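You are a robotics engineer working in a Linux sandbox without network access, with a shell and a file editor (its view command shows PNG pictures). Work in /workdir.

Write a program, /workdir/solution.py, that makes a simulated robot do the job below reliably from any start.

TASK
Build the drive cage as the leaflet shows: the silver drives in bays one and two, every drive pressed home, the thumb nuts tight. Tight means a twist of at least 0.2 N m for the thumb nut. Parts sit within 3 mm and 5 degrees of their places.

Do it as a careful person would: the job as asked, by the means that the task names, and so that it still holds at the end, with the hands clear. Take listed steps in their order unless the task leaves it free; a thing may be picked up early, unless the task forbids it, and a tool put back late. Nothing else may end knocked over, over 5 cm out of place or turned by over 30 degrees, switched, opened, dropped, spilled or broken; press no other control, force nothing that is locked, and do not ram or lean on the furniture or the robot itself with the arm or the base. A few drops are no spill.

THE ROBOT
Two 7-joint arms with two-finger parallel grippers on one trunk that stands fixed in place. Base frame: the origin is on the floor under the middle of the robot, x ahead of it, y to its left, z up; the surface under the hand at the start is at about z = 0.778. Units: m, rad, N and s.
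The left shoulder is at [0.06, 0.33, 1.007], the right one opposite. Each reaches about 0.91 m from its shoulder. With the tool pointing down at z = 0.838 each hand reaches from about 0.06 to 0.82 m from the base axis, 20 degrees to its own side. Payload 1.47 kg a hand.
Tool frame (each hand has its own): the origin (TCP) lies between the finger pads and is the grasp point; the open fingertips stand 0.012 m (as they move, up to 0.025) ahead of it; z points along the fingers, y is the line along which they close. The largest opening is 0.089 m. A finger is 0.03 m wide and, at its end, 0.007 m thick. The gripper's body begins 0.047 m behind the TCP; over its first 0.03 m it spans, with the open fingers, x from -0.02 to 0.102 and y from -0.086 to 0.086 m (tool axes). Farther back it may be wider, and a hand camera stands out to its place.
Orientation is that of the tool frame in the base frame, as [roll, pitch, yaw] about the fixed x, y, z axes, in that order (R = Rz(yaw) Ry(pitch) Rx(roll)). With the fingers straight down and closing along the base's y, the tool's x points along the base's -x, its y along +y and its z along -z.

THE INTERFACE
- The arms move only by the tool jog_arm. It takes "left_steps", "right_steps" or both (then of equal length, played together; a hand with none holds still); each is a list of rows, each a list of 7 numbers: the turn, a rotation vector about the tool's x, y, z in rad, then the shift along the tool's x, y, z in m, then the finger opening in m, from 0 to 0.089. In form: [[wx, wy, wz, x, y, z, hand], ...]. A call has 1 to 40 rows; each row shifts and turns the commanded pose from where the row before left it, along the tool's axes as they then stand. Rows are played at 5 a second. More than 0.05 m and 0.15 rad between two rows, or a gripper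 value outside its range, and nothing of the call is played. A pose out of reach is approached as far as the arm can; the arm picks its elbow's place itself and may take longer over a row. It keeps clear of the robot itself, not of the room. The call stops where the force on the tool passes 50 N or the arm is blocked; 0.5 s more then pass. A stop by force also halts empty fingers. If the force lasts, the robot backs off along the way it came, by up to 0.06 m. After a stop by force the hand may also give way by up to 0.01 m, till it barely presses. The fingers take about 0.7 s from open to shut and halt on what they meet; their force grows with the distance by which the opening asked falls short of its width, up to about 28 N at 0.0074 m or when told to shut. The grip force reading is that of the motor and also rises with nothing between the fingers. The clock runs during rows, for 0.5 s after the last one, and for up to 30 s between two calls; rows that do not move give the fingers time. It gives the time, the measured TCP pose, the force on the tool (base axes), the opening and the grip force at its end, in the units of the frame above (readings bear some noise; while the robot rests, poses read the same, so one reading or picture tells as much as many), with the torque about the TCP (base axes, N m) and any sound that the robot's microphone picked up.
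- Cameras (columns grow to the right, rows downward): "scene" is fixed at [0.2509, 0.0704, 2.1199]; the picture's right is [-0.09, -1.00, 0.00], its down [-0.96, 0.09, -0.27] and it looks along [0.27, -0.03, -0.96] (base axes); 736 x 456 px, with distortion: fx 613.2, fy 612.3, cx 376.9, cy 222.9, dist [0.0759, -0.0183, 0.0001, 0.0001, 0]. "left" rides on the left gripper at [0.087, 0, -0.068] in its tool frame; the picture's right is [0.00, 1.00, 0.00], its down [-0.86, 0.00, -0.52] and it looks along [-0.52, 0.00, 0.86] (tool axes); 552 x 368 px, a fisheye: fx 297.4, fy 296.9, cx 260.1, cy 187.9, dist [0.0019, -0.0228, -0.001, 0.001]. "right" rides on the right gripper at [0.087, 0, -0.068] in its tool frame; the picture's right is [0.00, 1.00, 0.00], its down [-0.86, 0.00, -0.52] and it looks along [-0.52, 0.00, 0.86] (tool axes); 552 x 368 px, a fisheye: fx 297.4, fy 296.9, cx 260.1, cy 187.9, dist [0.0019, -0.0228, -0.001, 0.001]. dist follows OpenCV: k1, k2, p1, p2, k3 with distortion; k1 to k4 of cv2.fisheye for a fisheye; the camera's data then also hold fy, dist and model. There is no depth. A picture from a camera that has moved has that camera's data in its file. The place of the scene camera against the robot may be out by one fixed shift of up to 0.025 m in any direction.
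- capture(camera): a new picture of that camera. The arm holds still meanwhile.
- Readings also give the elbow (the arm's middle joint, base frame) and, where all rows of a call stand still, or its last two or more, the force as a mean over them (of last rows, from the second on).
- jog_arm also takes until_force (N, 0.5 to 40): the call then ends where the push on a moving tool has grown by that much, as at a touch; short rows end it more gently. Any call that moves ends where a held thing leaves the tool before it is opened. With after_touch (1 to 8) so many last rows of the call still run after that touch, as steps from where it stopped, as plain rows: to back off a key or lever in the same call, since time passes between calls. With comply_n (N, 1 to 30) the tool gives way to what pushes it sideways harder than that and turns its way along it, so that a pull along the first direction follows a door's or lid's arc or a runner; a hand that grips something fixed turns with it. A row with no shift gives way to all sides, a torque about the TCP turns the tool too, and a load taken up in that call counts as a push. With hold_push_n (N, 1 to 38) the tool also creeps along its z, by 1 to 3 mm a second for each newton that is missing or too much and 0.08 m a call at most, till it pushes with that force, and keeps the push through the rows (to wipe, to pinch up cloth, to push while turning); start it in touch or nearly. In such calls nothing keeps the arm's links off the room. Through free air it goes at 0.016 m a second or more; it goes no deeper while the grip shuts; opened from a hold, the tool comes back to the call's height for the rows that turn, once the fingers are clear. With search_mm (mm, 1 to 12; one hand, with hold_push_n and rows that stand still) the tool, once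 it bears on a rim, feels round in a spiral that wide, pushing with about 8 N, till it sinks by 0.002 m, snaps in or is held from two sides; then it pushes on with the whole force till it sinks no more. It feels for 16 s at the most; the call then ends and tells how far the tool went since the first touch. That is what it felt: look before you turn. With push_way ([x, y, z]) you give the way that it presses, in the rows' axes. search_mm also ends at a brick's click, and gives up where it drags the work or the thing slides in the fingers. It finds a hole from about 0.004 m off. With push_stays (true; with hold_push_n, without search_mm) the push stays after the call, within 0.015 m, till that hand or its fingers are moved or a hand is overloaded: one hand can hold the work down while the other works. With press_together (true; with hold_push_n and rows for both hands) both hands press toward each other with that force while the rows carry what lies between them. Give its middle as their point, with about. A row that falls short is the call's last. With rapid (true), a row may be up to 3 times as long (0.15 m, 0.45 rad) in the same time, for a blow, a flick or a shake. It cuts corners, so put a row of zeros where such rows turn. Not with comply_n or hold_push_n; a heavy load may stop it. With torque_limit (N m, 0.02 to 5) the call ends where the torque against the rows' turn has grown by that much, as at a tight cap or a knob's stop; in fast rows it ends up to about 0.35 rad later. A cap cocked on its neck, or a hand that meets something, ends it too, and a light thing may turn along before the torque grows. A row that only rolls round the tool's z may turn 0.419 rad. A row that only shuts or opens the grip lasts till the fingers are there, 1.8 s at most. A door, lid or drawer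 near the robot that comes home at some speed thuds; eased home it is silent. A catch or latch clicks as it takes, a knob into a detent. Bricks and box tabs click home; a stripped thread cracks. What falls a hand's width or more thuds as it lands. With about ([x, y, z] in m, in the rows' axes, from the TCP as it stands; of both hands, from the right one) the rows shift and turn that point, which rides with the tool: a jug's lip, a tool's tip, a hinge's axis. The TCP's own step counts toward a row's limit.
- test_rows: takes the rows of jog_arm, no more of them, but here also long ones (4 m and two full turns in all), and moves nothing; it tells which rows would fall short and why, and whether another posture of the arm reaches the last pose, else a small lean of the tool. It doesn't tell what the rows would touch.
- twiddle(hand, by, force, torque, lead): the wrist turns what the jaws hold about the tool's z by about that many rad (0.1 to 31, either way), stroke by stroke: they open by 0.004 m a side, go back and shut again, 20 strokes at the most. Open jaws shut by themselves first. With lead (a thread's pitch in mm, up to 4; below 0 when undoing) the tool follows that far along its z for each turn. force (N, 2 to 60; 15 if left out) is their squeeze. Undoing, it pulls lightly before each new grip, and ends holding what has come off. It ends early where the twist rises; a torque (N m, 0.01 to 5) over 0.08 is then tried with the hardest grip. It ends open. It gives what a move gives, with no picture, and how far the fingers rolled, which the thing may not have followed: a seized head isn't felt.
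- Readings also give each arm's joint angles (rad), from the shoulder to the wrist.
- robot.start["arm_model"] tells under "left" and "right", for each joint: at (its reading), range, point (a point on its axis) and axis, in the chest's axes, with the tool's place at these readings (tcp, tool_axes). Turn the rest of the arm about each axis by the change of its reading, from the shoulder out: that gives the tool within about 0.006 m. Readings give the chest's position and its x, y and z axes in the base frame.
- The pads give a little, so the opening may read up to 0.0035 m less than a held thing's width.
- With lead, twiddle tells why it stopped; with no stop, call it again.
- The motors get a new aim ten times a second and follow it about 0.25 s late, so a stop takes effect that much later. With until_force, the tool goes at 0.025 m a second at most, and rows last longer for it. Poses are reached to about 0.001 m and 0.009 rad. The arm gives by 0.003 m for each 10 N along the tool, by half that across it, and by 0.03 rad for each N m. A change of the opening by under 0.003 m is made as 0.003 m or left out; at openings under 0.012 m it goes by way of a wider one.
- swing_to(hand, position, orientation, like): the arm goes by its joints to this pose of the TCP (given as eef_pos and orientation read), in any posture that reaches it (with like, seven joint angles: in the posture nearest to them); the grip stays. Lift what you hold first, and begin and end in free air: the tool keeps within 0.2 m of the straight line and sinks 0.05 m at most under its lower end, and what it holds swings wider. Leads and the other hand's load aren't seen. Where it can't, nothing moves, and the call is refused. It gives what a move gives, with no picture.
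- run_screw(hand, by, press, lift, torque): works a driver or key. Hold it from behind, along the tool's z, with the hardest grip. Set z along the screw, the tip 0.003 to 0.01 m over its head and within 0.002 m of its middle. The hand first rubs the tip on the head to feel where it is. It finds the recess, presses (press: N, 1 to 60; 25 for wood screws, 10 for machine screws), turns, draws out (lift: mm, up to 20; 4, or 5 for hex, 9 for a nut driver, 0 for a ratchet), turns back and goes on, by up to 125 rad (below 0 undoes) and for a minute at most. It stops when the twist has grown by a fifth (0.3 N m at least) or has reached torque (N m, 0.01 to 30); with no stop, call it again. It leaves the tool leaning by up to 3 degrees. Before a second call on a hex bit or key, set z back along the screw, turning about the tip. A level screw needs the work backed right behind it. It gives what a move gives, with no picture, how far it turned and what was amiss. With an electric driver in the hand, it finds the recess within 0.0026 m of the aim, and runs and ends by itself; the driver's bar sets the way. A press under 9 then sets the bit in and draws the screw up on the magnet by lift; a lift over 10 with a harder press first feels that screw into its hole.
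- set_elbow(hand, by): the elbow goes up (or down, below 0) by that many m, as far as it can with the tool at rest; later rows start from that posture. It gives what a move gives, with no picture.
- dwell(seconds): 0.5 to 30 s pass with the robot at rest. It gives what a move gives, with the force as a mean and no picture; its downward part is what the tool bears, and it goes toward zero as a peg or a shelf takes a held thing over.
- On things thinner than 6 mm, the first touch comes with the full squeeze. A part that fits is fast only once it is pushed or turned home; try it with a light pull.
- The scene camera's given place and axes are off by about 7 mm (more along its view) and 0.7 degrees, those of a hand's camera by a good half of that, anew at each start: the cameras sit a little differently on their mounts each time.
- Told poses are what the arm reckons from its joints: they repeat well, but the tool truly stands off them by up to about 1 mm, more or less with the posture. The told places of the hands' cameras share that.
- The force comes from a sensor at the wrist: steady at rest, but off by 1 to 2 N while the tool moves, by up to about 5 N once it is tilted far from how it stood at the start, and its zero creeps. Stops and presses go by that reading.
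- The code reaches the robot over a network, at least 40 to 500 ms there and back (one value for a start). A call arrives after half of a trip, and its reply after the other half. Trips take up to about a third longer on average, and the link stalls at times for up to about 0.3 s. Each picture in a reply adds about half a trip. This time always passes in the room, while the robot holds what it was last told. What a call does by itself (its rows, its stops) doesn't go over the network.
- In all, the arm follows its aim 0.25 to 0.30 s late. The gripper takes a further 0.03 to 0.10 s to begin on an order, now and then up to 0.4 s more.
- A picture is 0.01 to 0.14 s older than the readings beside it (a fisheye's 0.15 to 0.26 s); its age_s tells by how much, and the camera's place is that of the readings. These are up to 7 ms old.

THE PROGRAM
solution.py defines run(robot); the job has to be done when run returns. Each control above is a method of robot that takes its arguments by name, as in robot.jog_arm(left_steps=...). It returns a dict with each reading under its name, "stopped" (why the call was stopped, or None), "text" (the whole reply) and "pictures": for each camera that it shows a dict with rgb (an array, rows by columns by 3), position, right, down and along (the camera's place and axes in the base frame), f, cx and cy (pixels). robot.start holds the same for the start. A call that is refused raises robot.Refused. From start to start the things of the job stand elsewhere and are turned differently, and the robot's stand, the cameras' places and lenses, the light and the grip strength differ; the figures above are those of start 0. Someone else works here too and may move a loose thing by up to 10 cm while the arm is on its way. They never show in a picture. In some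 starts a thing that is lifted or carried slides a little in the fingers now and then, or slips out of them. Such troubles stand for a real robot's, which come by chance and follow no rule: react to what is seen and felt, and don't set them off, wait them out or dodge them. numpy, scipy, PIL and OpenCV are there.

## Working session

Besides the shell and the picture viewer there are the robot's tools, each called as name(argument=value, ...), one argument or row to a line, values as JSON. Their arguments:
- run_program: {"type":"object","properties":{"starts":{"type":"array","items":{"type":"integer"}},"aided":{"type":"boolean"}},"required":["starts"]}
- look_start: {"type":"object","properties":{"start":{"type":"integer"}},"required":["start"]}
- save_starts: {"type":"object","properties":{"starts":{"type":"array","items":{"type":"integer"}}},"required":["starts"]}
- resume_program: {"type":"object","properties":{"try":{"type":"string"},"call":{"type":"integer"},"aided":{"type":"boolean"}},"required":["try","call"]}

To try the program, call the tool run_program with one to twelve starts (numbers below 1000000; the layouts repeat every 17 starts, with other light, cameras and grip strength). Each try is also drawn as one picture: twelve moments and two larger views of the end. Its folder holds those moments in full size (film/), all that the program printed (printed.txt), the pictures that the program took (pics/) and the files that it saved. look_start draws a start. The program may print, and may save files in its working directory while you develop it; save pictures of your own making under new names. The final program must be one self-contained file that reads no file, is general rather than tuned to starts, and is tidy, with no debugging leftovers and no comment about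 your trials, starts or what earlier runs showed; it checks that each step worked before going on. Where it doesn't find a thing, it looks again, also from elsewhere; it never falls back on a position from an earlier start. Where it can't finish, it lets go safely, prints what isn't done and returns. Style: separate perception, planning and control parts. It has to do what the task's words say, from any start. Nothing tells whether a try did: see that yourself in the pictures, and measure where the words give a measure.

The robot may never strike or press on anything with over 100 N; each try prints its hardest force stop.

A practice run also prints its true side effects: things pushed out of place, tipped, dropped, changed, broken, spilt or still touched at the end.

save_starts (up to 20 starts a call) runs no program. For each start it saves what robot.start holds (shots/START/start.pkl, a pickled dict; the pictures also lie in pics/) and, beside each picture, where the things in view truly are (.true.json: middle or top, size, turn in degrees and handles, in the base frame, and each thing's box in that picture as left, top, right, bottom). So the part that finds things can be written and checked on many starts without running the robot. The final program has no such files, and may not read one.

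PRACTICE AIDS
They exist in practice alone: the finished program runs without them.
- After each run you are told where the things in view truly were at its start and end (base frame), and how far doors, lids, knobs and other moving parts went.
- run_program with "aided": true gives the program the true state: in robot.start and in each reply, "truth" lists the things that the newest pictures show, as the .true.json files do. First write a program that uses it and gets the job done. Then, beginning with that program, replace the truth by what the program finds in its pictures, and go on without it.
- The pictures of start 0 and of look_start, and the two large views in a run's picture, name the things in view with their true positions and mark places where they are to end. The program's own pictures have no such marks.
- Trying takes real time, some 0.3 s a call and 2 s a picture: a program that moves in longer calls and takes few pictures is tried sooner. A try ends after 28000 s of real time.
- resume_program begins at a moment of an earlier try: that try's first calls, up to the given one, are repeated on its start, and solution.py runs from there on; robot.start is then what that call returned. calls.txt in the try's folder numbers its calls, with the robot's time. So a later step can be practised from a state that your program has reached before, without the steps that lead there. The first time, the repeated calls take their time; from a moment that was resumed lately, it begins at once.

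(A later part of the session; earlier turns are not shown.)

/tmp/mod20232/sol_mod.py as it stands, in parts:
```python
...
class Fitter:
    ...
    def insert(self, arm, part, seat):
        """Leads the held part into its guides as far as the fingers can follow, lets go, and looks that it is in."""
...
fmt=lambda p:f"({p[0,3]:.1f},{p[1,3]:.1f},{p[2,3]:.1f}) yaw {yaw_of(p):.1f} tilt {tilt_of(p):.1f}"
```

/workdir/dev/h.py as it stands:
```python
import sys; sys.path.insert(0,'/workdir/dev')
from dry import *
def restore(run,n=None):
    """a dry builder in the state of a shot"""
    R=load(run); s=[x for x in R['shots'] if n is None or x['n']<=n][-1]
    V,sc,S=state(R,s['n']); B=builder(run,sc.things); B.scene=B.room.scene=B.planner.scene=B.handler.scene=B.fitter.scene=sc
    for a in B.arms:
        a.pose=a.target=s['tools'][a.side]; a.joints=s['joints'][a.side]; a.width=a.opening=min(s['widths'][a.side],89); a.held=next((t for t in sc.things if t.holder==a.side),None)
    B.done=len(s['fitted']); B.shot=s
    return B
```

```bash
cd /workdir; cat src/00_geometry.py; sed -n 1,330p src/10_models.py
```

```text
"""Builds the five-bay drive cage with two arms and their hand cameras.

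Lengths are in mm, with z measured from the table top; poses are 4 x 4 matrices.
The parts of this file: geometry, models, perception, planning, control, the job.
"""
import contextlib
import copy
import functools
import itertools
from collections import Counter

import cv2
import numpy as np
from scipy.spatial.transform import Rotation

TABLE_HEIGHT = 778.0
X, Y, Z = np.eye(3)


class Trouble(Exception):
    """A step could not be done, or did not work."""


class Lost(Trouble):
    """A thing is not where it was thought to be."""

    def __init__(self, thing, how):
        super().__init__(f"the {thing.name} {how}")
        self.thing = thing


def by_cost(options):
    """The choices in pairs of a cost and a choice, the cheapest first."""
    return [choice for _, choice in sorted(options, key=lambda option: option[0])]


def cheapest(options):
    return next(iter(by_cost(options)), None)


# ----------------------------------------------------------------------------
# Geometry
# ----------------------------------------------------------------------------

def make_pose(rotation=np.eye(3), position=(0, 0, 0)):
    pose = np.eye(4)
    pose[:3, :3], pose[:3, 3] = rotation, position
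    return pose


def shift(x=0.0, y=0.0, z=0.0):
    return make_pose(position=(x, y, z))


def rotation_of(vector):
    return cv2.Rodrigues(np.array(vector, float))[0]


def turn(axis, degrees):
    return make_pose(rotation_of(axis * np.radians(degrees)))


def nudge(change):
    """The pose given by three shifts and a rotation vector."""
    return make_pose(rotation_of(change[3:]), change[:3])


def inverse(pose):
    return make_pose(pose[:3, :3].T, -pose[:3, 3] @ pose[:3, :3])


def apply(pose, points):
    return np.asarray(points) @ pose[:3, :3].T + pose[:3, 3]


def unit(vectors):
    return vectors / np.maximum(np.linalg.norm(vectors, axis=-1, keepdims=True), 1e-9)


def difference(start, end):
    """The shift and rotation vector that lead from one pose to another, in the first one's axes."""
    step = inverse(start) @ end
    return np.r_[step[:3, 3], Rotation.from_matrix(step[:3, :3]).as_rotvec()]


def apart(first, second):
    """How far two poses differ, in mm and degrees."""
    change = difference(first, second)
    return np.linalg.norm(change[:3]), np.degrees(np.linalg.norm(change[3:]))


def is_near(first, second, distance, degrees):
    return bool((np.array(apart(first, second)) < (distance, degrees)).all())


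def yaw_of(pose):
    return np.degrees(np.arctan2(pose[1, 0], pose[0, 0]))


def tilt_of(pose):
    return np.degrees(np.arccos(np.clip(pose[2, 2], -1, 1)))


def lean_of(tool):
    """How far the fingers are from pointing straight down."""
    return 180 - tilt_of(tool)


def at_height(pose, height):
    return shift(z=height - pose[2, 3]) @ pose


def raised(pose, height):
    return shift(z=height) @ pose


def drawn_back(pose, distance):
    return pose @ shift(z=-distance)


def spins(step, span=360):
    """Turns about the vertical, so many degrees apart."""
    return [turn(Z, yaw) for yaw in np.arange(0, span, step)]


def tool_pose(position, heading=0.0):
    """Fingers down, and the camera side toward the heading."""
    return shift(*position) @ turn(Z, heading) @ turn(X, 180)


class Boxes:
    """A set of boxes, each with a pose and three half sizes."""

    CORNERS = np.array(list(itertools.product((-1, 1), repeat=3)))

    def __init__(self, poses=(), halves=()):
        self.poses = np.reshape(poses, (-1, 4, 4))
        self.halves = np.reshape(halves, (-1, 3))

    @staticmethod
    def spanning(*spans):
        """Boxes along the axes, each given as its x, y and z ranges."""
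        spans = np.sort(np.array(spans, float), axis=2)
        return Boxes([shift(*middle) for middle in spans.mean(2)], np.diff(spans, axis=2) / 2)

    def __add__(self, other):
        return Boxes(np.r_[self.poses, other.poses], np.r_[self.halves, other.halves])

    def moved(self, poses):
        """The boxes at one pose, or at each of several."""
        poses = np.reshape(poses, (-1, 1, 4, 4))
        return Boxes(poses @ self.poses, np.tile(self.halves, (len(poses), 1)))

    def grown(self, margin):
        return Boxes(self.poses, np.maximum(self.halves + margin, 0.05))

    def corners(self):
        local = self.halves[:, None] * self.CORNERS
        return local @ self.poses[:, :3, :3].transpose(0, 2, 1) + self.poses[:, None, :3, 3]

    def local(self, points):
        """The points in each box's frame, as boxes by axes by points."""
        return self.poses[:, :3, :3].transpose(0, 2, 1) @ (np.reshape(points, (-1, 3)).T - self.poses[:, :3, 3:])

    def distances(self, points):
        """From each box to each point."""
        return np.linalg.norm(np.maximum(np.abs(self.local(points)) - self.halves[..., None], 0), axis=1)

    def hide(self, eye, points):
        """Which of the points lie behind a box as seen from the eye."""
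        start = self.local(eye)
        way = self.local(points) - start
        way[np.abs(way) < 1e-9] = 1e-9
        middle, reach = -start / way, self.halves[..., None] / np.abs(way)
        enter, leave = (middle - reach).max(1), (middle + reach).min(1)
        return ((enter < leave) & (enter > 0) & (enter < 1)).any(0)

    def gap(self, other, enough=40.0):
        """The clearance to other boxes by separating axes; below zero they overlap."""
        theirs, mine = np.nonzero(other.distances(self.poses[:, :3, 3]) < np.linalg.norm(self.halves, axis=1) + enough)
        if not len(mine):
            return enough
        first = self.poses[mine, :3, :3].transpose(0, 2, 1)
        second = other.poses[theirs, :3, :3].transpose(0, 2, 1)
        crossed = np.cross(first[:, :, None], second[:, None]).reshape(-1, 9, 3)
        axes = np.concatenate([first, second, unit(crossed + 1e-6 * first[:, :1])], axis=1)
        extents = np.concatenate([first * self.halves[mine, :, None],
                                  second * other.halves[theirs, :, None]], axis=1)
        between = other.poses[theirs, :3, 3:] - self.poses[mine, :3, 3:]
        gaps = np.abs(axes @ between)[..., 0] - np.abs(axes @ extents.transpose(0, 2, 1)).sum(2)
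        return min(enough, gaps.max(1).min())


# ----------------------------------------------------------------------------
# Models: what the parts, the racks and the gripper measure
# ----------------------------------------------------------------------------

class Shape:
    """Boxes that fill it, boxes that enclose it, and samples along the edges that show in a picture.

    A sample holds a point, its tangent, the normals of the two faces that meet there,
    and a radius if it stands for the outline of a round post.
    """

    def __init__(self, spacing=6.0):
        self.spacing = spacing
        self.boxes = self.hull = Boxes()
        self.samples = np.zeros((0, 13))

    def solid(self, *spans, rounding=0.0):
        self.hull += Boxes.spanning(spans)
        self.boxes += Boxes.spanning(spans).grown(-rounding * (X + Y))

    def line(self, start, end, face, other_face=None, radius=0.0):
        start, end = np.array(start, float), np.array(end, float)
        count = max(1, round(np.linalg.norm(end - start) / self.spacing))
        points = start + (np.arange(count)[:, None] + 0.5) / count * (end - start)
        rest = np.r_[unit(end - start), face, face if other_face is None else other_face, radius]
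        self.samples = np.r_[self.samples, np.c_[points, np.tile(rest, (count, 1))]]

    def block(self, *spans, hidden=(), corner=0.0):
        """A solid box with its edges, but for those along the hidden axes."""
        self.solid(*spans)
        spans = np.sort(np.array(spans, float), axis=1)
        for along, i, j in itertools.product(range(3), (0, 1), (0, 1)):
            first, second = (along + 1) % 3, (along + 2) % 3
            ends = np.zeros((2, 3))
            ends[:, along] = spans[along] + [corner, -corner]
            ends[:, first], ends[:, second] = spans[first, i], spans[second, j]
            if along not in hidden and ends[1, along] - ends[0, along] > 2.5:
                self.line(*ends, np.eye(3)[first] * (2 * i - 1), np.eye(3)[second] * (2 * j - 1))

    def plate(self, x, y, thickness, corner=0.0):
        self.solid((-x, x), (-y, y), (0, thickness))
        self.mark((0, 0, thickness), x * X, y * Y, Z, corner)
        self.mark((0, 0, 0), x * X, y * Y, -Z, corner)

    def mark(self, centre, across, along, face, corner=0.0):
        """A rectangle on a face, given by its two half sides."""
        for side, run in ((across, along), (along, across)):
            run = run - corner * unit(run)
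            for middle in (centre + side, centre - side):
                self.line(middle - run, middle + run, face)

    def hole(self, centre, radius, axis, length):
        for face in (axis, -axis):
            self.ring(centre + face * length / 2, radius, face)

    def ring(self, centre, radius, face, rim=False):
        """A circle on a face: a hole, or with rim the end of a cylinder."""
        across = np.roll(face, 1)
        count = max(8, 4 * round(np.pi * radius / self.spacing))
        for angle in np.arange(count) * 2 * np.pi / count:
            out = across * np.cos(angle) + np.cross(face, across) * np.sin(angle)
            point, tangent = np.array(centre) + radius * out, np.cross(face, out)
            self.line(point - 0.1 * tangent, point + 0.1 * tangent, face, out if rim else face)

    def post(self, x, y, bottom, top, radius):
        self.solid((x - radius, x + radius), (y - radius, y + radius), (bottom, top), rounding=0.3 * radius)
        for side in (-radius, radius):
            self.line((x, y, bottom + 1), (x, y, top - 1), 0 * Z, radius=side)

    def joined(self, other, pose):
        whole = Shape()
        whole.boxes, whole.hull = self.boxes + other.boxes.moved(pose), self.hull + other.hull.moved(pose)
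        samples = other.samples.copy()
        samples[:, :12] = (samples[:, :12].reshape(-1, 3) @ pose[:3, :3].T).reshape(-1, 12)
        samples[:, :3] += pose[:3, 3]
        whole.samples = np.r_[self.samples, samples]
        return whole

    def middle(self):
        corners = self.hull.corners().reshape(-1, 3)
        return (corners.min(0) + corners.max(0)) / 2

    def outline(self, pose, eye):
        """The samples' points and tangents at a pose, and which of them face the eye."""
        eye = apply(inverse(pose), eye)
        points, tangents, face, other_face = (self.samples[:, i:i + 3] for i in (0, 3, 6, 9))
        radius = self.samples[:, 12:]
        sight = unit(eye - points)
        facing = np.maximum((face * sight).sum(1), (other_face * sight).sum(1)) > 0.12
        facing = (facing | (radius[:, 0] != 0)) & (np.abs((tangents * sight).sum(1)) < 0.96)
        points = points + radius * unit(np.cross(tangents, sight))
        return apply(pose, points), tangents @ pose[:3, :3].T, facing


BAYS = (-40, -20, 0, 20, 40)
GROOVES = (-50, -30, -10, 10, 30, 50)
RODS = tuple(itertools.product((-66, 66), (-42, 42)))
ROD_TOP = 130.0
NUT_TORQUE = 0.28


def floor_shape():
    shape = Shape()
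    shape.plate(76, 58, 4.8)
    for x, y in RODS:
        shape.post(x, y, 5, 115, 2.15)
        shape.post(x, y, 115, ROD_TOP, 2.5)
    for x, y in itertools.product((-52, 52), (-22, 22)):
        shape.ring((x, y, 9.6), 4.5, Z, rim=True)
    for x in (-52, 52):
        shape.post(x, 22, 10, 16, 1.5)
    return shape


def backplane_shape():
    shape = Shape()
    shape.plate(58, 29, 1.3)
    for x in BAYS:
        shape.mark((x, -8.5, 2.2), 4.1 * X, 19 * Y, Z)
        shape.mark((x, 20.5, 4.2), 3.5 * X, 4.5 * Y, Z)
        shape.solid((x - 1.5, x + 1.5), (-24, 8), (1.3, 10))
    for x in (-52, 52):
        shape.hole((x, 22, 0.65), 1.85, Z, 1.3)
    return shape


def wall_shape():
    shape = Shape()
    shape.block((-59.5, 59.5), (-1, 3.8), (0, 110), hidden=(2,))
    for x in (-66, 66):
        shape.block((x - 6.3, x + 6.3), (-6.4, 6.4), (0, 110))
        shape.hole((x, 0, 55), 2.8, Z, 110)
    for x, z, (y, face) in itertools.product(BAYS, (30, 58, 86), ((-1, -Y), (3.8, Y))):
        shape.mark((x, y, z), 3.6 * X, 10 * Z, face, corner=2.5)
    ribs = [((x - 15, x + 15), (3.8, 6.4), (14, 94)) for x in (-40, 0, 40)]
    shape.hull += Boxes.spanning(*ribs, ((-59.5, 59.5), (3.8, 6.4), (0, 14)))
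    return shape


def divider_shape():
    shape = Shape(5.0)
    shape.block((-1.5, 1.5), (-38, 38), (0, 80))
    for y, z in itertools.product((-20, 0, 20), (17, 40)):
        shape.hole((0, y, z), 5.5, X, 3)
    return shape


def drive_shape():
    shape = Shape(5.0)
    shape.block((-7.4, 7.4), (-35, 35), (0, 100))
    shape.mark((0, -14, 100), 5 * X, 15.2 * Y, Z)
    shape.mark((7.4, 0, 53), 28 * Y, 38 * Z, X)
    return shape


def wall_markings():
    """Finer lines that tell which way round a wall is: its ribs, and the ends of its slots."""
    shape = Shape()
    for x, side in itertools.product(GROOVES, (-2, 2)):
        shape.line((x + side, 6.4, 18), (x + side, 6.4, 90), Y)
    shape.spacing = 1.5
    for x, z, (y, face) in itertools.product(BAYS, (20, 40, 48, 68, 76, 96), ((-1, -Y), (3.8, Y))):
        shape.line((x - 1.5, y, z), (x + 1.5, y, z), face)
    return shape


def drive_markings():
    """The same for a drive: its bar code, and the print on its top."""
    shape = Shape(2.0)
    for y in range(-18, 19, 4):
        shape.line((7.4, y, 23), (7.4, y, 31), X)
    for x in (-2.8, 2.8):
        shape.line((x, -26, 100), (x, -2, 100), Z)
    return shape


def cover_shape():
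    shape = Shape()
    shape.plate(76, 52, 3, corner=5)
    shape.block((-34.3, 34.3), (-5.8, 5.8), (18, 27.3))
    for x in (-30.2, 30.2):
        shape.block((x - 4.1, x + 4.1), (-5.8, 5.8), (3, 18), hidden=(0, 1))
    for x, y in RODS:
        shape.hole((x, y, 1.5), 2.75, Z, 3)
    for x, y, (z, face) in itertools.product(BAYS, (-24, 24), ((0, -Z), (3, Z))):
        shape.mark((x, y, z), 3.75 * X, 9.5 * Y, face, corner=3)
    return shape


def nut_shape():
    shape = Shape()
    shape.post(0, 0, 4, 14, 12.6)
    shape.solid((-5.5, 5.5), (-5.5, 5.5), (0, 4), rounding=1.5)
    shape.ring((0, 0, 14), 12.6, Z, rim=True)
    shape.ring((0, 0, 4), 12.6, -Z, rim=True)
    shape.ring((0, 0, 0), 5.5, -Z, rim=True)
    shape.hole((0, 0, 7), 2.6, Z, 14)
    return shape


def rack_shape(length, width, height):
    shape = Shape(8.0)
    shape.block((-length / 2, length / 2), (-width / 2, width / 2), (0, height))
    return shape


def stand_shape():
    """The block under the backplane, which hides it: room is left all round for where it may be."""
    shape = Shape()
    shape.hull = Boxes.spanning(((-48, 48), (-26, 26), (0, 10)))
    return shape


def leaflet_shape():
    board = Shape(12.0)
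    board.block((-210, 210), (0, 3), (0, 297))
    return Shape().joined(board, turn(X, -30))


def fingertip(opening):
    """How far the fingertips stand ahead of the tool's origin."""
    return np.sqrt(54 ** 2 - (opening / 2 - 9) ** 2) - 29


def finger_shape(opening):
    """The edges of the open finger pads that stand out against the table."""
    shape, tip = Shape(2.5), fingertip(opening)
    for side in (-1, 1):
        inner, outer = side * opening / 2, side * (opening / 2 + 6.8)
        shape.line((-12, inner, tip), (12, inner, tip), X)
        shape.line((-15, inner, tip - 3), (-15, inner, tip - 28), X)
        shape.line((14.5, inner + 2 * side, tip - 0.3), (14.5, outer - side, tip - 0.3), X)
        shape.line((15, outer, tip - 2), (15, outer, tip - 12), X)
    return shape


def hand_boxes(opening):
    """The gripper with its camera and wrist, in the tool frame."""
    tip, knuckle = fingertip(opening), np.interp(opening, (0, 20, 50, 89), (50, 61, 74, 86))
    spans = [((-24, 31), (-50, 50), (-80, -45)), ((-38, 38), (-50, 50), (-150, -70)),
             ((-58, -33), (-25, 25), (-122, -78)), ((74, 111), (-16, 16), (-104, -60)),
             ((37, 90), (-16, 16), (-135, -85)), ((-42, 42), (-42, 42), (-295, -150))]
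    for side in (-1, 1):
        inner = side * opening / 2
        spans += [((-15, 15), (inner, inner + 7 * side), (tip - 7, tip)),
                  ((-15, 15), (inner, inner + 12 * side), (tip - 40, tip - 7)),
                  ((-15, 15), (inner, inner + 24 * side), (tip - 60, tip - 36)),
                  ((-13, 13), (inner, side * knuckle), (-85, tip - 52))]
    return Boxes.spanning(*spans)


HALF_TURN = turn(Z, 180)


class Grip:
    """Where the tool sits on a part, and how thick the part is between the fingers."""

    def __init__(self, pose, width, play=12, shallow=False):
        self.pose, self.width, self.shallow = pose, width, shallow
        self.opening = min(width + play, 89)


class Kind:
    """A sort of part: its shape, the turns that leave it the same, and how it is held and fitted.

    Heights are those of its underside over the table: at entry it first meets the cage, and
    once down to engaged it is guided. It is pressed home at a point on its top, with a force in N.
    """

    def __init__(self, shape, symmetries, grip, entry=0, engaged=0, press=None, force=0, leans=(0, -15, 15, -28, 28)):
        self.shape, self.symmetries, self.grip, self.leans = shape, symmetries, grip, leans
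        self.entry, self.engaged, self.press, self.force = entry, engaged, press, force


# A nut stands on its collar, lies on its top, or stands on its rim.
NUT_STANCES = [shift(), shift(z=14) @ turn(X, 180),
               *[shift(z=12.6) @ spin @ turn(X, 90) @ shift(z=-9) for spin in spins(12)]]

# Slanting grips on a nut that lies on its top or on its rim, which leave room to get it upright.
NUT_SLANTS = [Grip(shift(z=13) @ turn(Y, 45) @ shift(15, 0, -fingertip(25)), 25),
              Grip(shift(0.5, 0, 9) @ turn(Y, 135) @ shift(z=-fingertip(25)), 25)]

DRIVE = Kind(drive_shape(), spins(360), Grip(tool_pose((0, 0, 105), 90), 14.8), 116, 90, (0, 0, 100), 30)
KINDS = {
    "floor": Kind(floor_shape(), spins(360), None),
    "backplane": Kind(backplane_shape(), spins(360), Grip(tool_pose((0, -8, 29), 90), 3.2), 16, 14, (0, -2, 10), 18),
    "wall": Kind(wall_shape(), spins(360), Grip(tool_pose((0, 2.7, 88)), 7.2), 130, 110, (0, 1.4, 110), 8),
    "divider": Kind(divider_shape(), spins(180), Grip(tool_pose((0, 0, 84), 90), 2.9), 116, 88, (0, 0, 80), 5),
    "silver drive": DRIVE,
    "black drive": DRIVE,
    "cover": Kind(cover_shape(), spins(180), Grip(tool_pose((0, 0, 31)), 11.5), 130, 125, (0, 0, 29.5), 10),
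    "nut": Kind(nut_shape(), spins(30), Grip(tool_pose((0, 0, 27)), 25), 130, 127),
}

MARKINGS = {KINDS["wall"].shape: wall_markings(), DRIVE.shape: drive_markings()}

# The leaflet's steps: each part with its place in the frame of the cage's floor.
LEAFLET = [
    ("backplane", shift(z=10)),
    ("wall", shift(0, 42, 6) @ HALF_TURN),
    ("wall", shift(0, -42, 6)),
    *[("divider", shift(x, 0, 20)) for x in GROOVES],
    *[("silver drive", shift(x, 0, 15)) for x in BAYS[:2]],
    *[("black drive", shift(x, 0, 15)) for x in BAYS[2:]],
    ("cover", shift(z=116)),
    *[("nut", shift(x, y, 119)) for x, y in RODS],
]

# The racks are fixed to the table: its near right and far left corners, from the middle of the dividers' rack.
TABLE_CORNERS = np.array([(-311, -865), (500, 333)])

# The racks: their sizes, and what stands in their slots.
RACKS = {
    "wall rack": ((166, 88, 24), "wall", [shift(0, -26, 4), shift(0, 26, 4) @ HALF_TURN]),
    "divider rack": ((212, 94, 24), "divider", [shift(36 * slot - 90, 0, 4) for slot in range(6)]),
    "drive rack": ((226, 92, 29), "black drive", [shift(46 * slot - 92, 0, 4) for slot in range(5)]),
}
```

```bash
cd /workdir; cat > /tmp/v.py <<'E'
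import sys; sys.path.insert(0,'/workdir/dev')
from h import *
B=restore('runs/045_start400',354)
for i,t in enumerate(B.scene.things): print(i,t.name,fmt(t.pose))
E
python3 /tmp/v.py; ls runs/045_start400/pics | sed -n 1,200p | tr '\n' ' '; sed -n 290,400p src/30_finding.py
```

```text
0 wall rack (629.5,-144.7,0.0) yaw 90.0 tilt 0.0
1 divider (475.9,178.8,1.7) yaw 81.2 tilt 85.5
2 divider (490.2,240.3,4.0) yaw 89.9 tilt 0.0
3 divider (490.2,276.3,4.0) yaw 89.9 tilt 0.0
4 divider (490.3,312.3,4.0) yaw 89.9 tilt 0.0
5 divider (490.3,348.3,4.0) yaw 89.9 tilt 0.0
6 divider (490.4,384.3,4.0) yaw 89.9 tilt 0.0
7 divider rack (490.3,294.3,0.0) yaw 89.9 tilt 0.0
8 black drive (614.4,202.5,4.0) yaw -90.0 tilt 0.0
9 silver drive (614.5,248.5,4.0) yaw -89.9 tilt 0.0
10 black drive (614.6,294.6,4.0) yaw -89.5 tilt 0.0
11 black drive (614.6,340.3,4.0) yaw -89.5 tilt 0.0
12 silver drive (614.7,386.2,4.0) yaw -89.8 tilt 0.0
13 drive rack (614.6,294.2,0.0) yaw 89.9 tilt 0.0
14 floor (464.7,28.7,-0.6) yaw -97.7 tilt 0.2
15 cover (437.7,-195.3,0.0) yaw 77.7 tilt 0.0
16 stand (661.3,45.2,0.0) yaw -87.9 tilt 0.0
17 leaflet (753.9,110.3,0.0) yaw -80.1 tilt 0.0
18 nut (359.8,125.4,-0.0) yaw -0.3 tilt 0.0
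19 nut (335.1,-385.0,-0.0) yaw -0.1 tilt 0.0
20 nut (573.1,-268.5,0.0) yaw -0.8 tilt 0.0
21 nut (696.6,-297.1,-0.0) yaw -0.3 tilt 0.0
000_left.json 000_left.png 000_right.json 000_right.png 000_scene.json 000_scene.png 006_left.json 006_left.png 010_right.json 010_right.png 015_left.json 015_left.png 018_left.json 018_left.png 020_left.json 020_left.png 023_left.json 023_left.png 026_left.json 026_left.png 029_left.json 029_left.png 032_left.json 032_left.png 035_left.json 035_left.png 041_right.json 041_right.png 044_right.json 044_right.png 046_right.json 046_right.png 049_right.json 049_right.png 052_right.json 052_right.png 055_right.json 055_right.png 058_right.json 058_right.png 061_right.json 061_right.png 068_left.json 068_left.png 081_left.json 081_left.png 083_left.json 083_left.png 087_left.json 087_left.png 091_left.json 091_left.png 094_left.json 094_left.png 096_left.json 096_left.png 100_left.json 100_left.png 113_right.json 113_right.png 115_right.json 115_right.png 118_right.json 118_right.png 123_right.json 123_right.png 125_right.json 125_right.png 127_right.json 127_right.png 131_right.json 131_right.png 134_right.json 134_right.png 139_left.json 139_left.png 157_left.json 157_left.png 159_left.json 159_left.png 161_left.json 161_left.png 165_left.json 165_left.png 167_left.json 167_left.png 170_left.json 170_left.png 173_left.json 173_left.png 177_right.json 177_right.png 179_right.json 179_right.png 183_right.json 183_right.png 186_right.json 186_right.png 188_right.json 188_right.png 192_right.json 192_right.png 199_left.json 199_left.png 214_left.json 214_left.png 216_left.json 216_left.png 220_left.json 220_left.png 222_left.json 222_left.png 224_left.json 224_left.png 226_left.json 226_left.png 232_right.json 232_right.png 234_right.json 234_right.png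 238_right.json 238_right.png 241_right.json 241_right.png 243_right.json 243_right.png 245_right.json 245_right.png 250_right.json 250_right.png 256_left.json 256_left.png 263_left.json 263_left.png 264_right.json 264_right.png 266_left.json 266_left.png 267_right.json 267_right.png 273_left.json 273_left.png 274_right.json 274_right.png 281_left.json 281_left.png 284_right.json 284_right.png 292_right.json 292_right.png 293_left.json 293_left.png 295_right.json 295_right.png 296_left.json 296_left.png 304_right.json 304_right.png 305_left.json 305_left.png 318_left.json 318_left.png 321_right.json 321_right.png 329_right.json 329_right.png 330_left.json 330_left.png 332_right.json 332_right.png 333_left.json 333_left.png 341_right.json 341_right.png 342_left.json 342_left.png 349_right.json 349_right.png 351_left.json 351_left.png 365_left.json 365_left.png 371_left.json 371_left.png 378_left.json 378_left.png 381_left.json 381_left.png 383_left.json 383_left.png 385_left.json 385_left.png 389_right.json 389_right.png 394_right.json 394_right.png 397_right.json 397_right.png 405_left.json 405_left.png     OTHER_ARM = np.array([1, 1, 1, 0.002, 0.002, 0.002])

    def __init__(self, things):
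        self.things, self.fitted = things, []
        self.cage = self.named("floor")[0]
        self.origins = {thing: thing.pose for thing in things}

    def named(self, name):
        return [thing for thing in self.things if thing.name == name]

    def others(self, *things):
        return besides(self.things, *things)

    def absorb(self, part, seat):
        self.things.remove(part)
        self.fitted.append((part.name, seat))
        self.cage.shape = self.cage.shape.joined(part.shape, seat)
        self.cage.pose = shift(*self.cage.pose[:2, 3]) @ turn(Z, yaw_of(self.cage.pose))

    def displacements(self, thing):
        """Poses that the cage may have been pushed to, or a held part may have slid and swung to."""
        if thing is self.cage:
            return [thing.pose @ shift(x, y) @ turn(Z, yaw)
                    for x, y, yaw in itertools.product(range(-12, 13, 6), range(-12, 13, 6), (-4, 0, 4))]
        return [shift(x) @ turn(Y, angle) @ shift(z=z) @ thing.pose
                for x, z, angle in itertools.product((0, -6, 6), SLIDES, (0, -8, 8, -16, 16)) if thing.holder]

    def confirm(self, views, thing):
        """Brings a thing's pose up to date, or raises Lost if it is not about where it was."""
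        freedom = in_own_axes(self.OFFERED if thing.holder else self.SETTLED, thing.pose)
        doubt = 25 if thing is self.cage else 3
        pose, score = best_fit(views, thing, [thing.pose], self.others(thing), freedom, doubt)
        if score < 0.4:
            poses = [thing.pose, *self.displacements(thing)]
            pose, score = best_fit(views, thing, poses, self.others(thing), freedom, doubt)
        #D log('  confirm',thing.name,'%.2f'%score,difference(thing.pose,pose)*[1,1,1,57,57,57])
        if score < 0.3:
            raise Lost(thing, "is not where it was")
        thing.pose = pose

    def confirm_for_grasp(self, views, part):
        """The same from near by, where it also shows best which way round a loose nut or a drive is."""
        believed, others = part.pose, self.others(part)
        if part.name == "nut" and part.holder is None:
            over = grounded(part.shape, believed @ shift(z=18) @ turn(X, 180), part.hull().corners()[..., 2].min())
            part.pose = right_way_round(views, part, [believed, over], others, in_own_axes(self.SETTLED, believed))
        self.confirm(views, part)
        if part.shape is DRIVE.shape:
            part.pose = right_way_round(views, part, self.ways_round(part, part.pose), others, FIXED, believed)
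        if apart(believed, part.pose)[1] > (7 if part.holder else 90):
            raise Trouble(f"the {part.name} lies otherwise than was thought")

    def likely_poses(self, thing, seat):
        """What a lost thing may have fallen into: a vacant slot of its sort, or its guides in the cage."""
        poses, taken = [], [other.pose for other in self.others(thing) if other.shape is thing.shape]
        for owner, origin in self.origins.items():
            if (owner is thing or owner.shape is thing.shape) and all(apart(origin, pose)[0] > 10 for pose in taken):
                angles = (-22, -14, -6, 6, 14, 22) if apart(origin, thing.pose)[0] < 150 else ()
                leaning = [origin @ turn(axis, angle) for axis in (X, Y) for angle in angles]
                poses += [grounded(thing.shape, pose, origin[2, 3]) for pose in (origin, *leaning)]
        return poses + ([] if seat is None else self.heights_in(thing, seat))

    def ways_round(self, thing, pose):
        """The poses that a find may stand for. A cage with parts in it is not taken to have turned far."""
        if thing is self.cage:
            ways = sorted([pose, pose @ HALF_TURN], key=lambda way: apart(way, thing.pose)[1])
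            return ways[:1] if self.fitted else ways
        return [pose] if thing.name == "nut" else [pose, *turned_in_place(thing.shape, pose, [180])]

    def locate(self, views, thing, seat, area):
        """Moves a lost thing to where it fits best within an area, and tells how well it does."""
        if not views:
            return 0.0
        others = self.others(thing)
        if thing is not self.cage:
            with contextlib.suppress(Lost):
                self.confirm(views, self.cage)
        elif self.fitted:
            others = [other for other in others if hull_of([other]).gap(thing.hull()) > 0]
        search = Search(views, thing, others, self.likely_poses(thing, seat))
        pose, score = search.best(search_area(self.things, area))
        if score > Search.FAINT:
            expected = None if thing is self.cage else thing.pose
            pose = right_way_round(views, thing, self.ways_round(thing, pose), others, FREE, expected)
            thing.pose = search.settled(pose)
        return score

    def measure_held(self, views, part):
        """Finds how a held part sits in the fingers and lies to the cage, from its own and the other hand's view."""
        freedom = in_own_axes(self.HELD, part.pose)
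        stage = {self.cage: self.SETTLED, **{view: self.OTHER_ARM for view in views[1:]}}
        #D before=part.pose,self.cage.pose,views[-1].pose
        self.confirm(views, self.cage)
        refine(views, stage, self.others(self.cage), (4, 3, 3))
        pose, score = best_fit(views, part, [shift(z=z) @ part.pose for z in SLIDES], self.others(part), freedom)
        if score < 0.42:
            pose, score = best_fit(views, part, self.displacements(part), self.others(part), freedom)
        if score < 0.25:
            raise Trouble(f"the {part.name} is not made out in the hand")
        part.pose = pose
        refine(views, {part: freedom, **stage}, self.others(part, self.cage), (2, 2, 2))
        #D log('  held',np.array([support(views, thing, self.others(thing)) for thing in (part, self.cage)]),*[difference(a,b)*[1,1,1,57,57,57] for a,b in zip(before,(part.pose,self.cage.pose,views[-1].pose))])

    def heights_in(self, part, seat):
        """The poses that a part passes in its guides, from its seat upward."""
        heights = np.arange(seat[2, 3], KINDS[part.name].engaged + 3, 5)
        return [self.cage.pose @ at_height(seat, height) for height in heights]

    def is_in_guides(self, part, seat):
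        kind = KINDS[part.name]
        relative = inverse(self.cage.pose @ seat) @ part.pose
```

```bash
cd /workdir; sed -n 1,290p src/30_finding.py
```

```text
# ----------------------------------------------------------------------------
# Perception: finding the things on the table
# ----------------------------------------------------------------------------

WORK_AREA = np.array([(200, -640), (920, 560)])
SLIDES = (0, 4, -4, 8, 12, 16)


def besides(things, *left_out):
    return [thing for thing in things if thing not in left_out]


def face_values(views, thing, points, normal, others, image_of, squarely=0.6):
    """What the pictures hold at some points of a thing's face, wherever they are seen squarely enough."""
    values = []
    for view in views:
        pose, eye = thing.pose_in(view), view.eye[:3, 3]
        spots = apply(pose, points)
        pixels = view.project(spots)
        seen = view.camera.shows(pixels) & (unit(eye - spots) @ pose[:3, :3] @ normal > squarely)
        seen &= ~view.screens(others).hide(eye, spots)
        values.extend(sample(image_of(view), pixels)[seen])
    return np.array(values)


def brightness(views, drive, others):
    """How light a drive's top is, beside its label."""
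    points = [(x, y, 100) for x in (-2, 2) for y in (12, 18, 24)]
    values = face_values(views, drive, points, Z, others, lambda view: view.image / np.median(view.image))
    return np.median(values) if len(values) else 0.0


def end_contrast(views, drive, others):
    """How plainly a drive shows its light top label and its dark connector, each beside two plain stretches."""
    total = 0.0
    for view, (height, face, least) in itertools.product(views, ((100, Z, 0.05), (0, -Z, 0.25))):
        stretches = range(-24, -9, 3), range(10, 25, 3), np.arange(28, 34) * face[2]
        strips = [face_values([view], drive, list(itertools.product((-1.5, 1.5), stretch, [height])), face, others,
                              lambda view: view.image, 0.3) for stretch in stretches]
        if min(map(len, strips)) > 5:
            patch, *plain = (face[2] * np.log(strip.mean() + 0.02) for strip in strips)
            total += np.clip(patch - max(plain) - least, 0, 0.3)
    return total


def lettering(views, floor, others):
    """How much print there is where the floor has its bay numbers, over that between them."""
    amounts = []
    for offset in (0, 10):
        points = [(x + offset + dx, y, 4.8) for x in BAYS for dx in (-1.5, 0, 1.5) for y in (-54, -52.5, -51)]
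        values = face_values(views, floor, points, Z, others, lambda view: view.tensor[..., 0] + view.tensor[..., 2])
        amounts.append(np.sqrt(values).mean() if len(values) else 1.0)
    return amounts[0] / amounts[1]


def evidence(views, thing, others):
    """How much speaks for a thing lying this way round: edges and markings that show count for it, the rest against."""
    if thing.name == "floor":
        return lettering(views, thing, others)
    marked = thing.shape.joined(MARKINGS.get(thing.shape, Shape()), np.eye(4))
    amount = (edge_scores(views, Thing(thing.name, marked, thing.pose, thing.holder), others) - 0.28).sum()
    return amount + (200 * end_contrast(views, thing, others) if thing.shape is DRIVE.shape else 0)


def right_way_round(views, thing, ways, others, freedom, expected=None):
    """Of poses with the same outline, the one borne out best; one like the expected has the benefit of doubt."""
    def merit(pose):
        amount = evidence(views, thing.at(pose), others)
        #D log('   way',thing.name,fmt(pose),'%.1f'%amount)
        return amount + (0.3 * abs(amount) if expected is not None and apart(pose, expected)[1] < 40 else 0)

    fits = [best_fit(views, thing, [way], others, freedom) for way in ways]
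    return max((pose for pose, score in fits if score > 0), key=merit, default=ways[0])


def filled_rack(name):
    size, part, slots = RACKS[name]
    shape = rack_shape(*size)
    for slot in slots:
        shape = shape.joined(KINDS[part].shape, slot)
    return shape


def empty_rack(name):
    size, part, slots = RACKS[name]
    shape, foot = rack_shape(*size), KINDS[part].shape.hull.corners().max((0, 1)) + 0.7
    for slot in slots:
        shape.mark(at_height(slot, size[2])[:3, 3], foot[0] * X, foot[1] * Y, Z)
    return shape


def table_corners(things):
    return next((thing.pose[:2, 3] + TABLE_CORNERS for thing in things if thing.name == "divider rack"), WORK_AREA)


def search_area(things, area=WORK_AREA):
    """As much of an area as is on the table, and clear of the table's own edges."""
    return np.clip(np.clip(area, *WORK_AREA), *table_corners(things) + [[15], [-15]])


def hull_of(things):
    return sum((thing.hull() for thing in things if thing.holder is None), Boxes())


class Survey:
    """Finds everything on the table in pictures from many sides, and calibrates the cameras on it."""

    LARGE = [*RACKS, "floor", "cover"]
    ALL = [*LARGE, "backplane", "leaflet"] + 4 * ["nut"]

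    def __init__(self, views, opening):
        self.views, self.things = views, []
        cameras = {view.camera for view in views}
        hands = [calibrate_on_fingers([view for view in views if view.camera is camera], opening) for camera in cameras]
        self.search(self.LARGE, 0.28)
        refine(views, {**{thing: FLAT for thing in self.things}, **{fingers: FIXED for fingers in hands},
                       **{camera: MOUNT_ERROR for camera in cameras}, **{view: ARM_ERROR for view in views}},
               reaches=(5, 4, 3, 2, 2, 2))
        self.things = [thing for thing in self.things if support(views, thing, besides(self.things, thing)) > 0.4]
        self.search(self.ALL, 0.38)

    def missing(self, names=ALL):
        return list((Counter(names) - Counter(thing.name for thing in self.things)).elements())

    @staticmethod
    def as_laid_out(name):
        """A thing's shape before the work begins, and the ways in which it may stand then."""
        if name in RACKS:
            return filled_rack(name), spins(5, 180)
        if name == "leaflet":
            return leaflet_shape(), [turn(Z, yaw) for yaw in range(-130, -49, 2)]
        if name == "backplane":
            return KINDS[name].shape, [raised(spin, 10) for spin in spins(5)]
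        return KINDS[name].shape, spins(360) if name == "nut" else spins(4, 180)

    def search(self, names, needed):
        grid = EdgeGrid([view.without(self.things) for view in self.views], *search_area(self.things))
        for name in self.missing(names):
            shape, poses = self.as_laid_out(name)
            thing, taken = Thing(name, shape, np.eye(4)), hull_of(self.things)
            places = grid.candidates(shape, poses, lambda pose: shape.boxes.moved(pose).gap(taken) > -5,
                                     30 if name == "nut" else 2, 5)
            thing.pose, score = best_fit(self.views, thing, places, self.things)
            #D log('survey',name,fmt(thing.pose),'%.2f'%score)
            if score > needed:
                self.things.append(thing)

    def itemised(self):
        """The things one by one, each the right way round, with the drives told apart."""
        things = []
        for thing in self.things:
            if thing.name in RACKS:
                _, name, slots = RACKS[thing.name]
                things += [Thing(name, KINDS[name].shape, thing.pose @ slot) for slot in slots]
                thing = Thing(thing.name, empty_rack(thing.name), thing.pose)
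            elif thing.name == "backplane":
                things.append(Thing("stand", stand_shape(), at_height(thing.pose, 0)))
            things.append(thing)
        for thing in things:
            if thing.name in ("floor", "backplane", "wall", "black drive"):
                ways = [thing.pose, thing.pose @ HALF_TURN]
                thing.pose = right_way_round(self.views, thing, ways, besides(things, thing), FLAT)
        drives = [thing for thing in things if thing.name == "black drive"]
        #D log('drives',[round(brightness(self.views, drive, besides(things, drive)),2) for drive in drives])
        for drive in sorted(drives, key=lambda drive: brightness(self.views, drive, besides(things, drive)))[3:]:
            drive.name = "silver drive"
        return things


def grounded(shape, pose, height=0.0):
    """The pose moved up or down till the shape's lowest corner is at that height."""
    return raised(pose, height - shape.hull.moved(pose).corners()[..., 2].min())


def stances(shape, tilts, heights, step):
    """Poses in which a shape rests on a face or leans on an edge, but for a half turn about its own upright."""
    rotations = []
    for tilt, flip in itertools.product(tilts, (np.eye(4), turn(X, 180))):
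        for rotation in (turn(X, tilt) @ flip, turn(Y, tilt) @ flip, turn(X, 90) @ turn(Z, tilt) @ flip):
            if not any(np.allclose(rotation[2], other[2], atol=1e-3) for other in rotations):
                rotations.append(rotation)
    poses = [grounded(shape, rotation, height) for rotation in rotations for height in heights]
    return [spin @ pose for pose in poses for spin in spins(step, 180)]


def turned_in_place(shape, pose, angles):
    """The poses that turns about each axis through the shape's middle make of a pose."""
    middle = shift(*shape.middle())
    return [pose @ middle @ turn(axis, angle) @ inverse(middle) for axis in (X, Y, Z) for angle in angles]


def in_own_axes(freedom, pose):
    return (freedom.reshape(2, 3) @ np.abs(pose[:3, :3])).ravel()


def levelled(shape, pose):
    """The nearest pose in which the shape has a face square on the table."""
    axis = pose[:3, np.abs(pose[2, :3]).argmax()]
    middle = shift(*apply(pose, shape.middle()))
    tipping = turn(unit(np.cross(axis, Z) * np.sign(axis[2])), np.degrees(np.arccos(min(abs(axis[2]), 1))))
    return grounded(shape, middle @ tipping @ inverse(middle) @ pose)


class Search:
    """Looks for a lost thing among the others, however it stands, lies or leans.

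    The hints are poses that are tried first. Edges that the other things account for are no support here.
    """

    FAINT, SURE = 0.18, 0.42

    def __init__(self, views, thing, others, hints):
        self.views = [view.without(others) for view in views]
        self.thing, self.others, self.hints = thing, others, hints
        self.shape, self.taken, self.barred = thing.shape, hull_of(others), Boxes()
        for other in others:
            if other.name not in RACKS or KINDS[RACKS[other.name][1]].shape is not thing.shape:
                self.barred += hull_of([other]).grown(15 if other.name == "leaflet" else 0)

    def is_possible(self, pose):
        """Whether the thing would rest on something, and reach into nothing but its rack or a hinted guide.

        The leaflet is given a wide berth, since its pictures may look like parts.
        """
        hull, middle = self.shape.hull.moved(pose), self.shape.middle()
        if min(hull.corners()[..., 2].min(), hull.gap(self.taken, 7)) > 6:
            return False
        return self.shape.boxes.moved(pose).gap(self.barred, 0) > -7 or any(
            np.linalg.norm(apply(pose - hint, middle)) < 10 and abs(pose[:3, 2] @ hint[:3, 2]) > 0.97
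            for hint in self.hints)

    def fit(self, poses, freedom=FREE):
        """The best possible find near any of the poses."""
        doubt = len(self.views) * len(self.shape.samples) / 30
        return best_fit(self.views, self.thing, poses, self.others, freedom, doubt, self.is_possible)

    def polished(self, poses):
        """The same, bettered by small turns, half turns, and steps of about one bay, for as long as they help."""
        pose, score = self.fit(poses)
        while score > 0.1:
            steps = [pose @ spin @ shift(*19 * way[:3, 0]) for spin in spins(180) for way in spins(90)]
            better, better_score = self.fit(turned_in_place(self.shape, pose, (-12, -5, 5, 12, 180)) + steps)
            if better_score < score + 0.005:
                break
            pose, score = better, better_score
        return pose, score

    def ways_to_lie(self):
        """Sets of poses to try everywhere, the plainest first."""
        near = self.taken.distances(np.r_[self.thing.pose[:2, 3], 60])[:, 0] < 120
        tops = self.taken.corners()[near, :, 2].max(1)
        tops = np.unique((tops[tops < 125] / 4).round()) * 4
        if self.thing.name == "nut":
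            return [NUT_STANCES, [raised(pose, top) for pose in NUT_STANCES for top in tops]]
        sets = [stances(self.shape, (0, 90), [0], 5), stances(self.shape, np.arange(0, 180, 7.5), [0], 7.5),
                stances(self.shape, (0, 90), range(4, 130, 4), 7.5), stances(self.shape, range(0, 180, 10), tops, 10),
                stances(self.shape, range(0, 180, 15), range(10, 125, 8), 15)]
        if self.thing.name == "floor":
            return [[pose for pose in poses if tilt_of(pose) < 25] for poses in sets[:2]]
        return sets

    def best(self, area):
        small = self.thing.name == "nut"
        grid = EdgeGrid(self.views, *area, 2.5 if small else 4.0)
        finds = [self.polished([self.thing.pose, *self.hints])]
        #D log('  hint',self.thing.name,fmt(finds[0][0]),'%.2f'%finds[0][1])
        for poses in self.ways_to_lie():
            if finds[-1][1] > self.SURE:
                break
            finds.append(self.polished(grid.candidates(self.shape, poses, self.is_possible, 3, 25 if small else 12)))
            #D log('  search',len(poses),fmt(finds[-1][0]),'%.2f'%finds[-1][1])
        return best_find(finds)

    def settled(self, pose):
        """The pose made level on the table, if the pictures allow that."""
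        level = levelled(self.shape, pose)
        level, level_score = self.fit([level], in_own_axes(FLAT, level))
        stands_free = self.shape.hull.moved(level).gap(self.taken) > 2 and apart(level, pose)[0] < 4
        return level if level_score > self.fit([pose])[1] - (0.1 if stands_free else 0.03) else pose


class Scene:
    """What is known to stand on the table. The cage is its floor joined with the parts fitted so far."""

    HELD = np.array([4, 0.3, 5, 0.0007, 0.08, 0.004])
    OFFERED = np.array([3, 2, 3, 0.03, 0.06, 0.03])
    SETTLED = np.array([2, 2, 0.5, 0.002, 0.002, 0.02])
    OTHER_ARM = np.array([1, 1, 1, 0.002, 0.002, 0.002])
```

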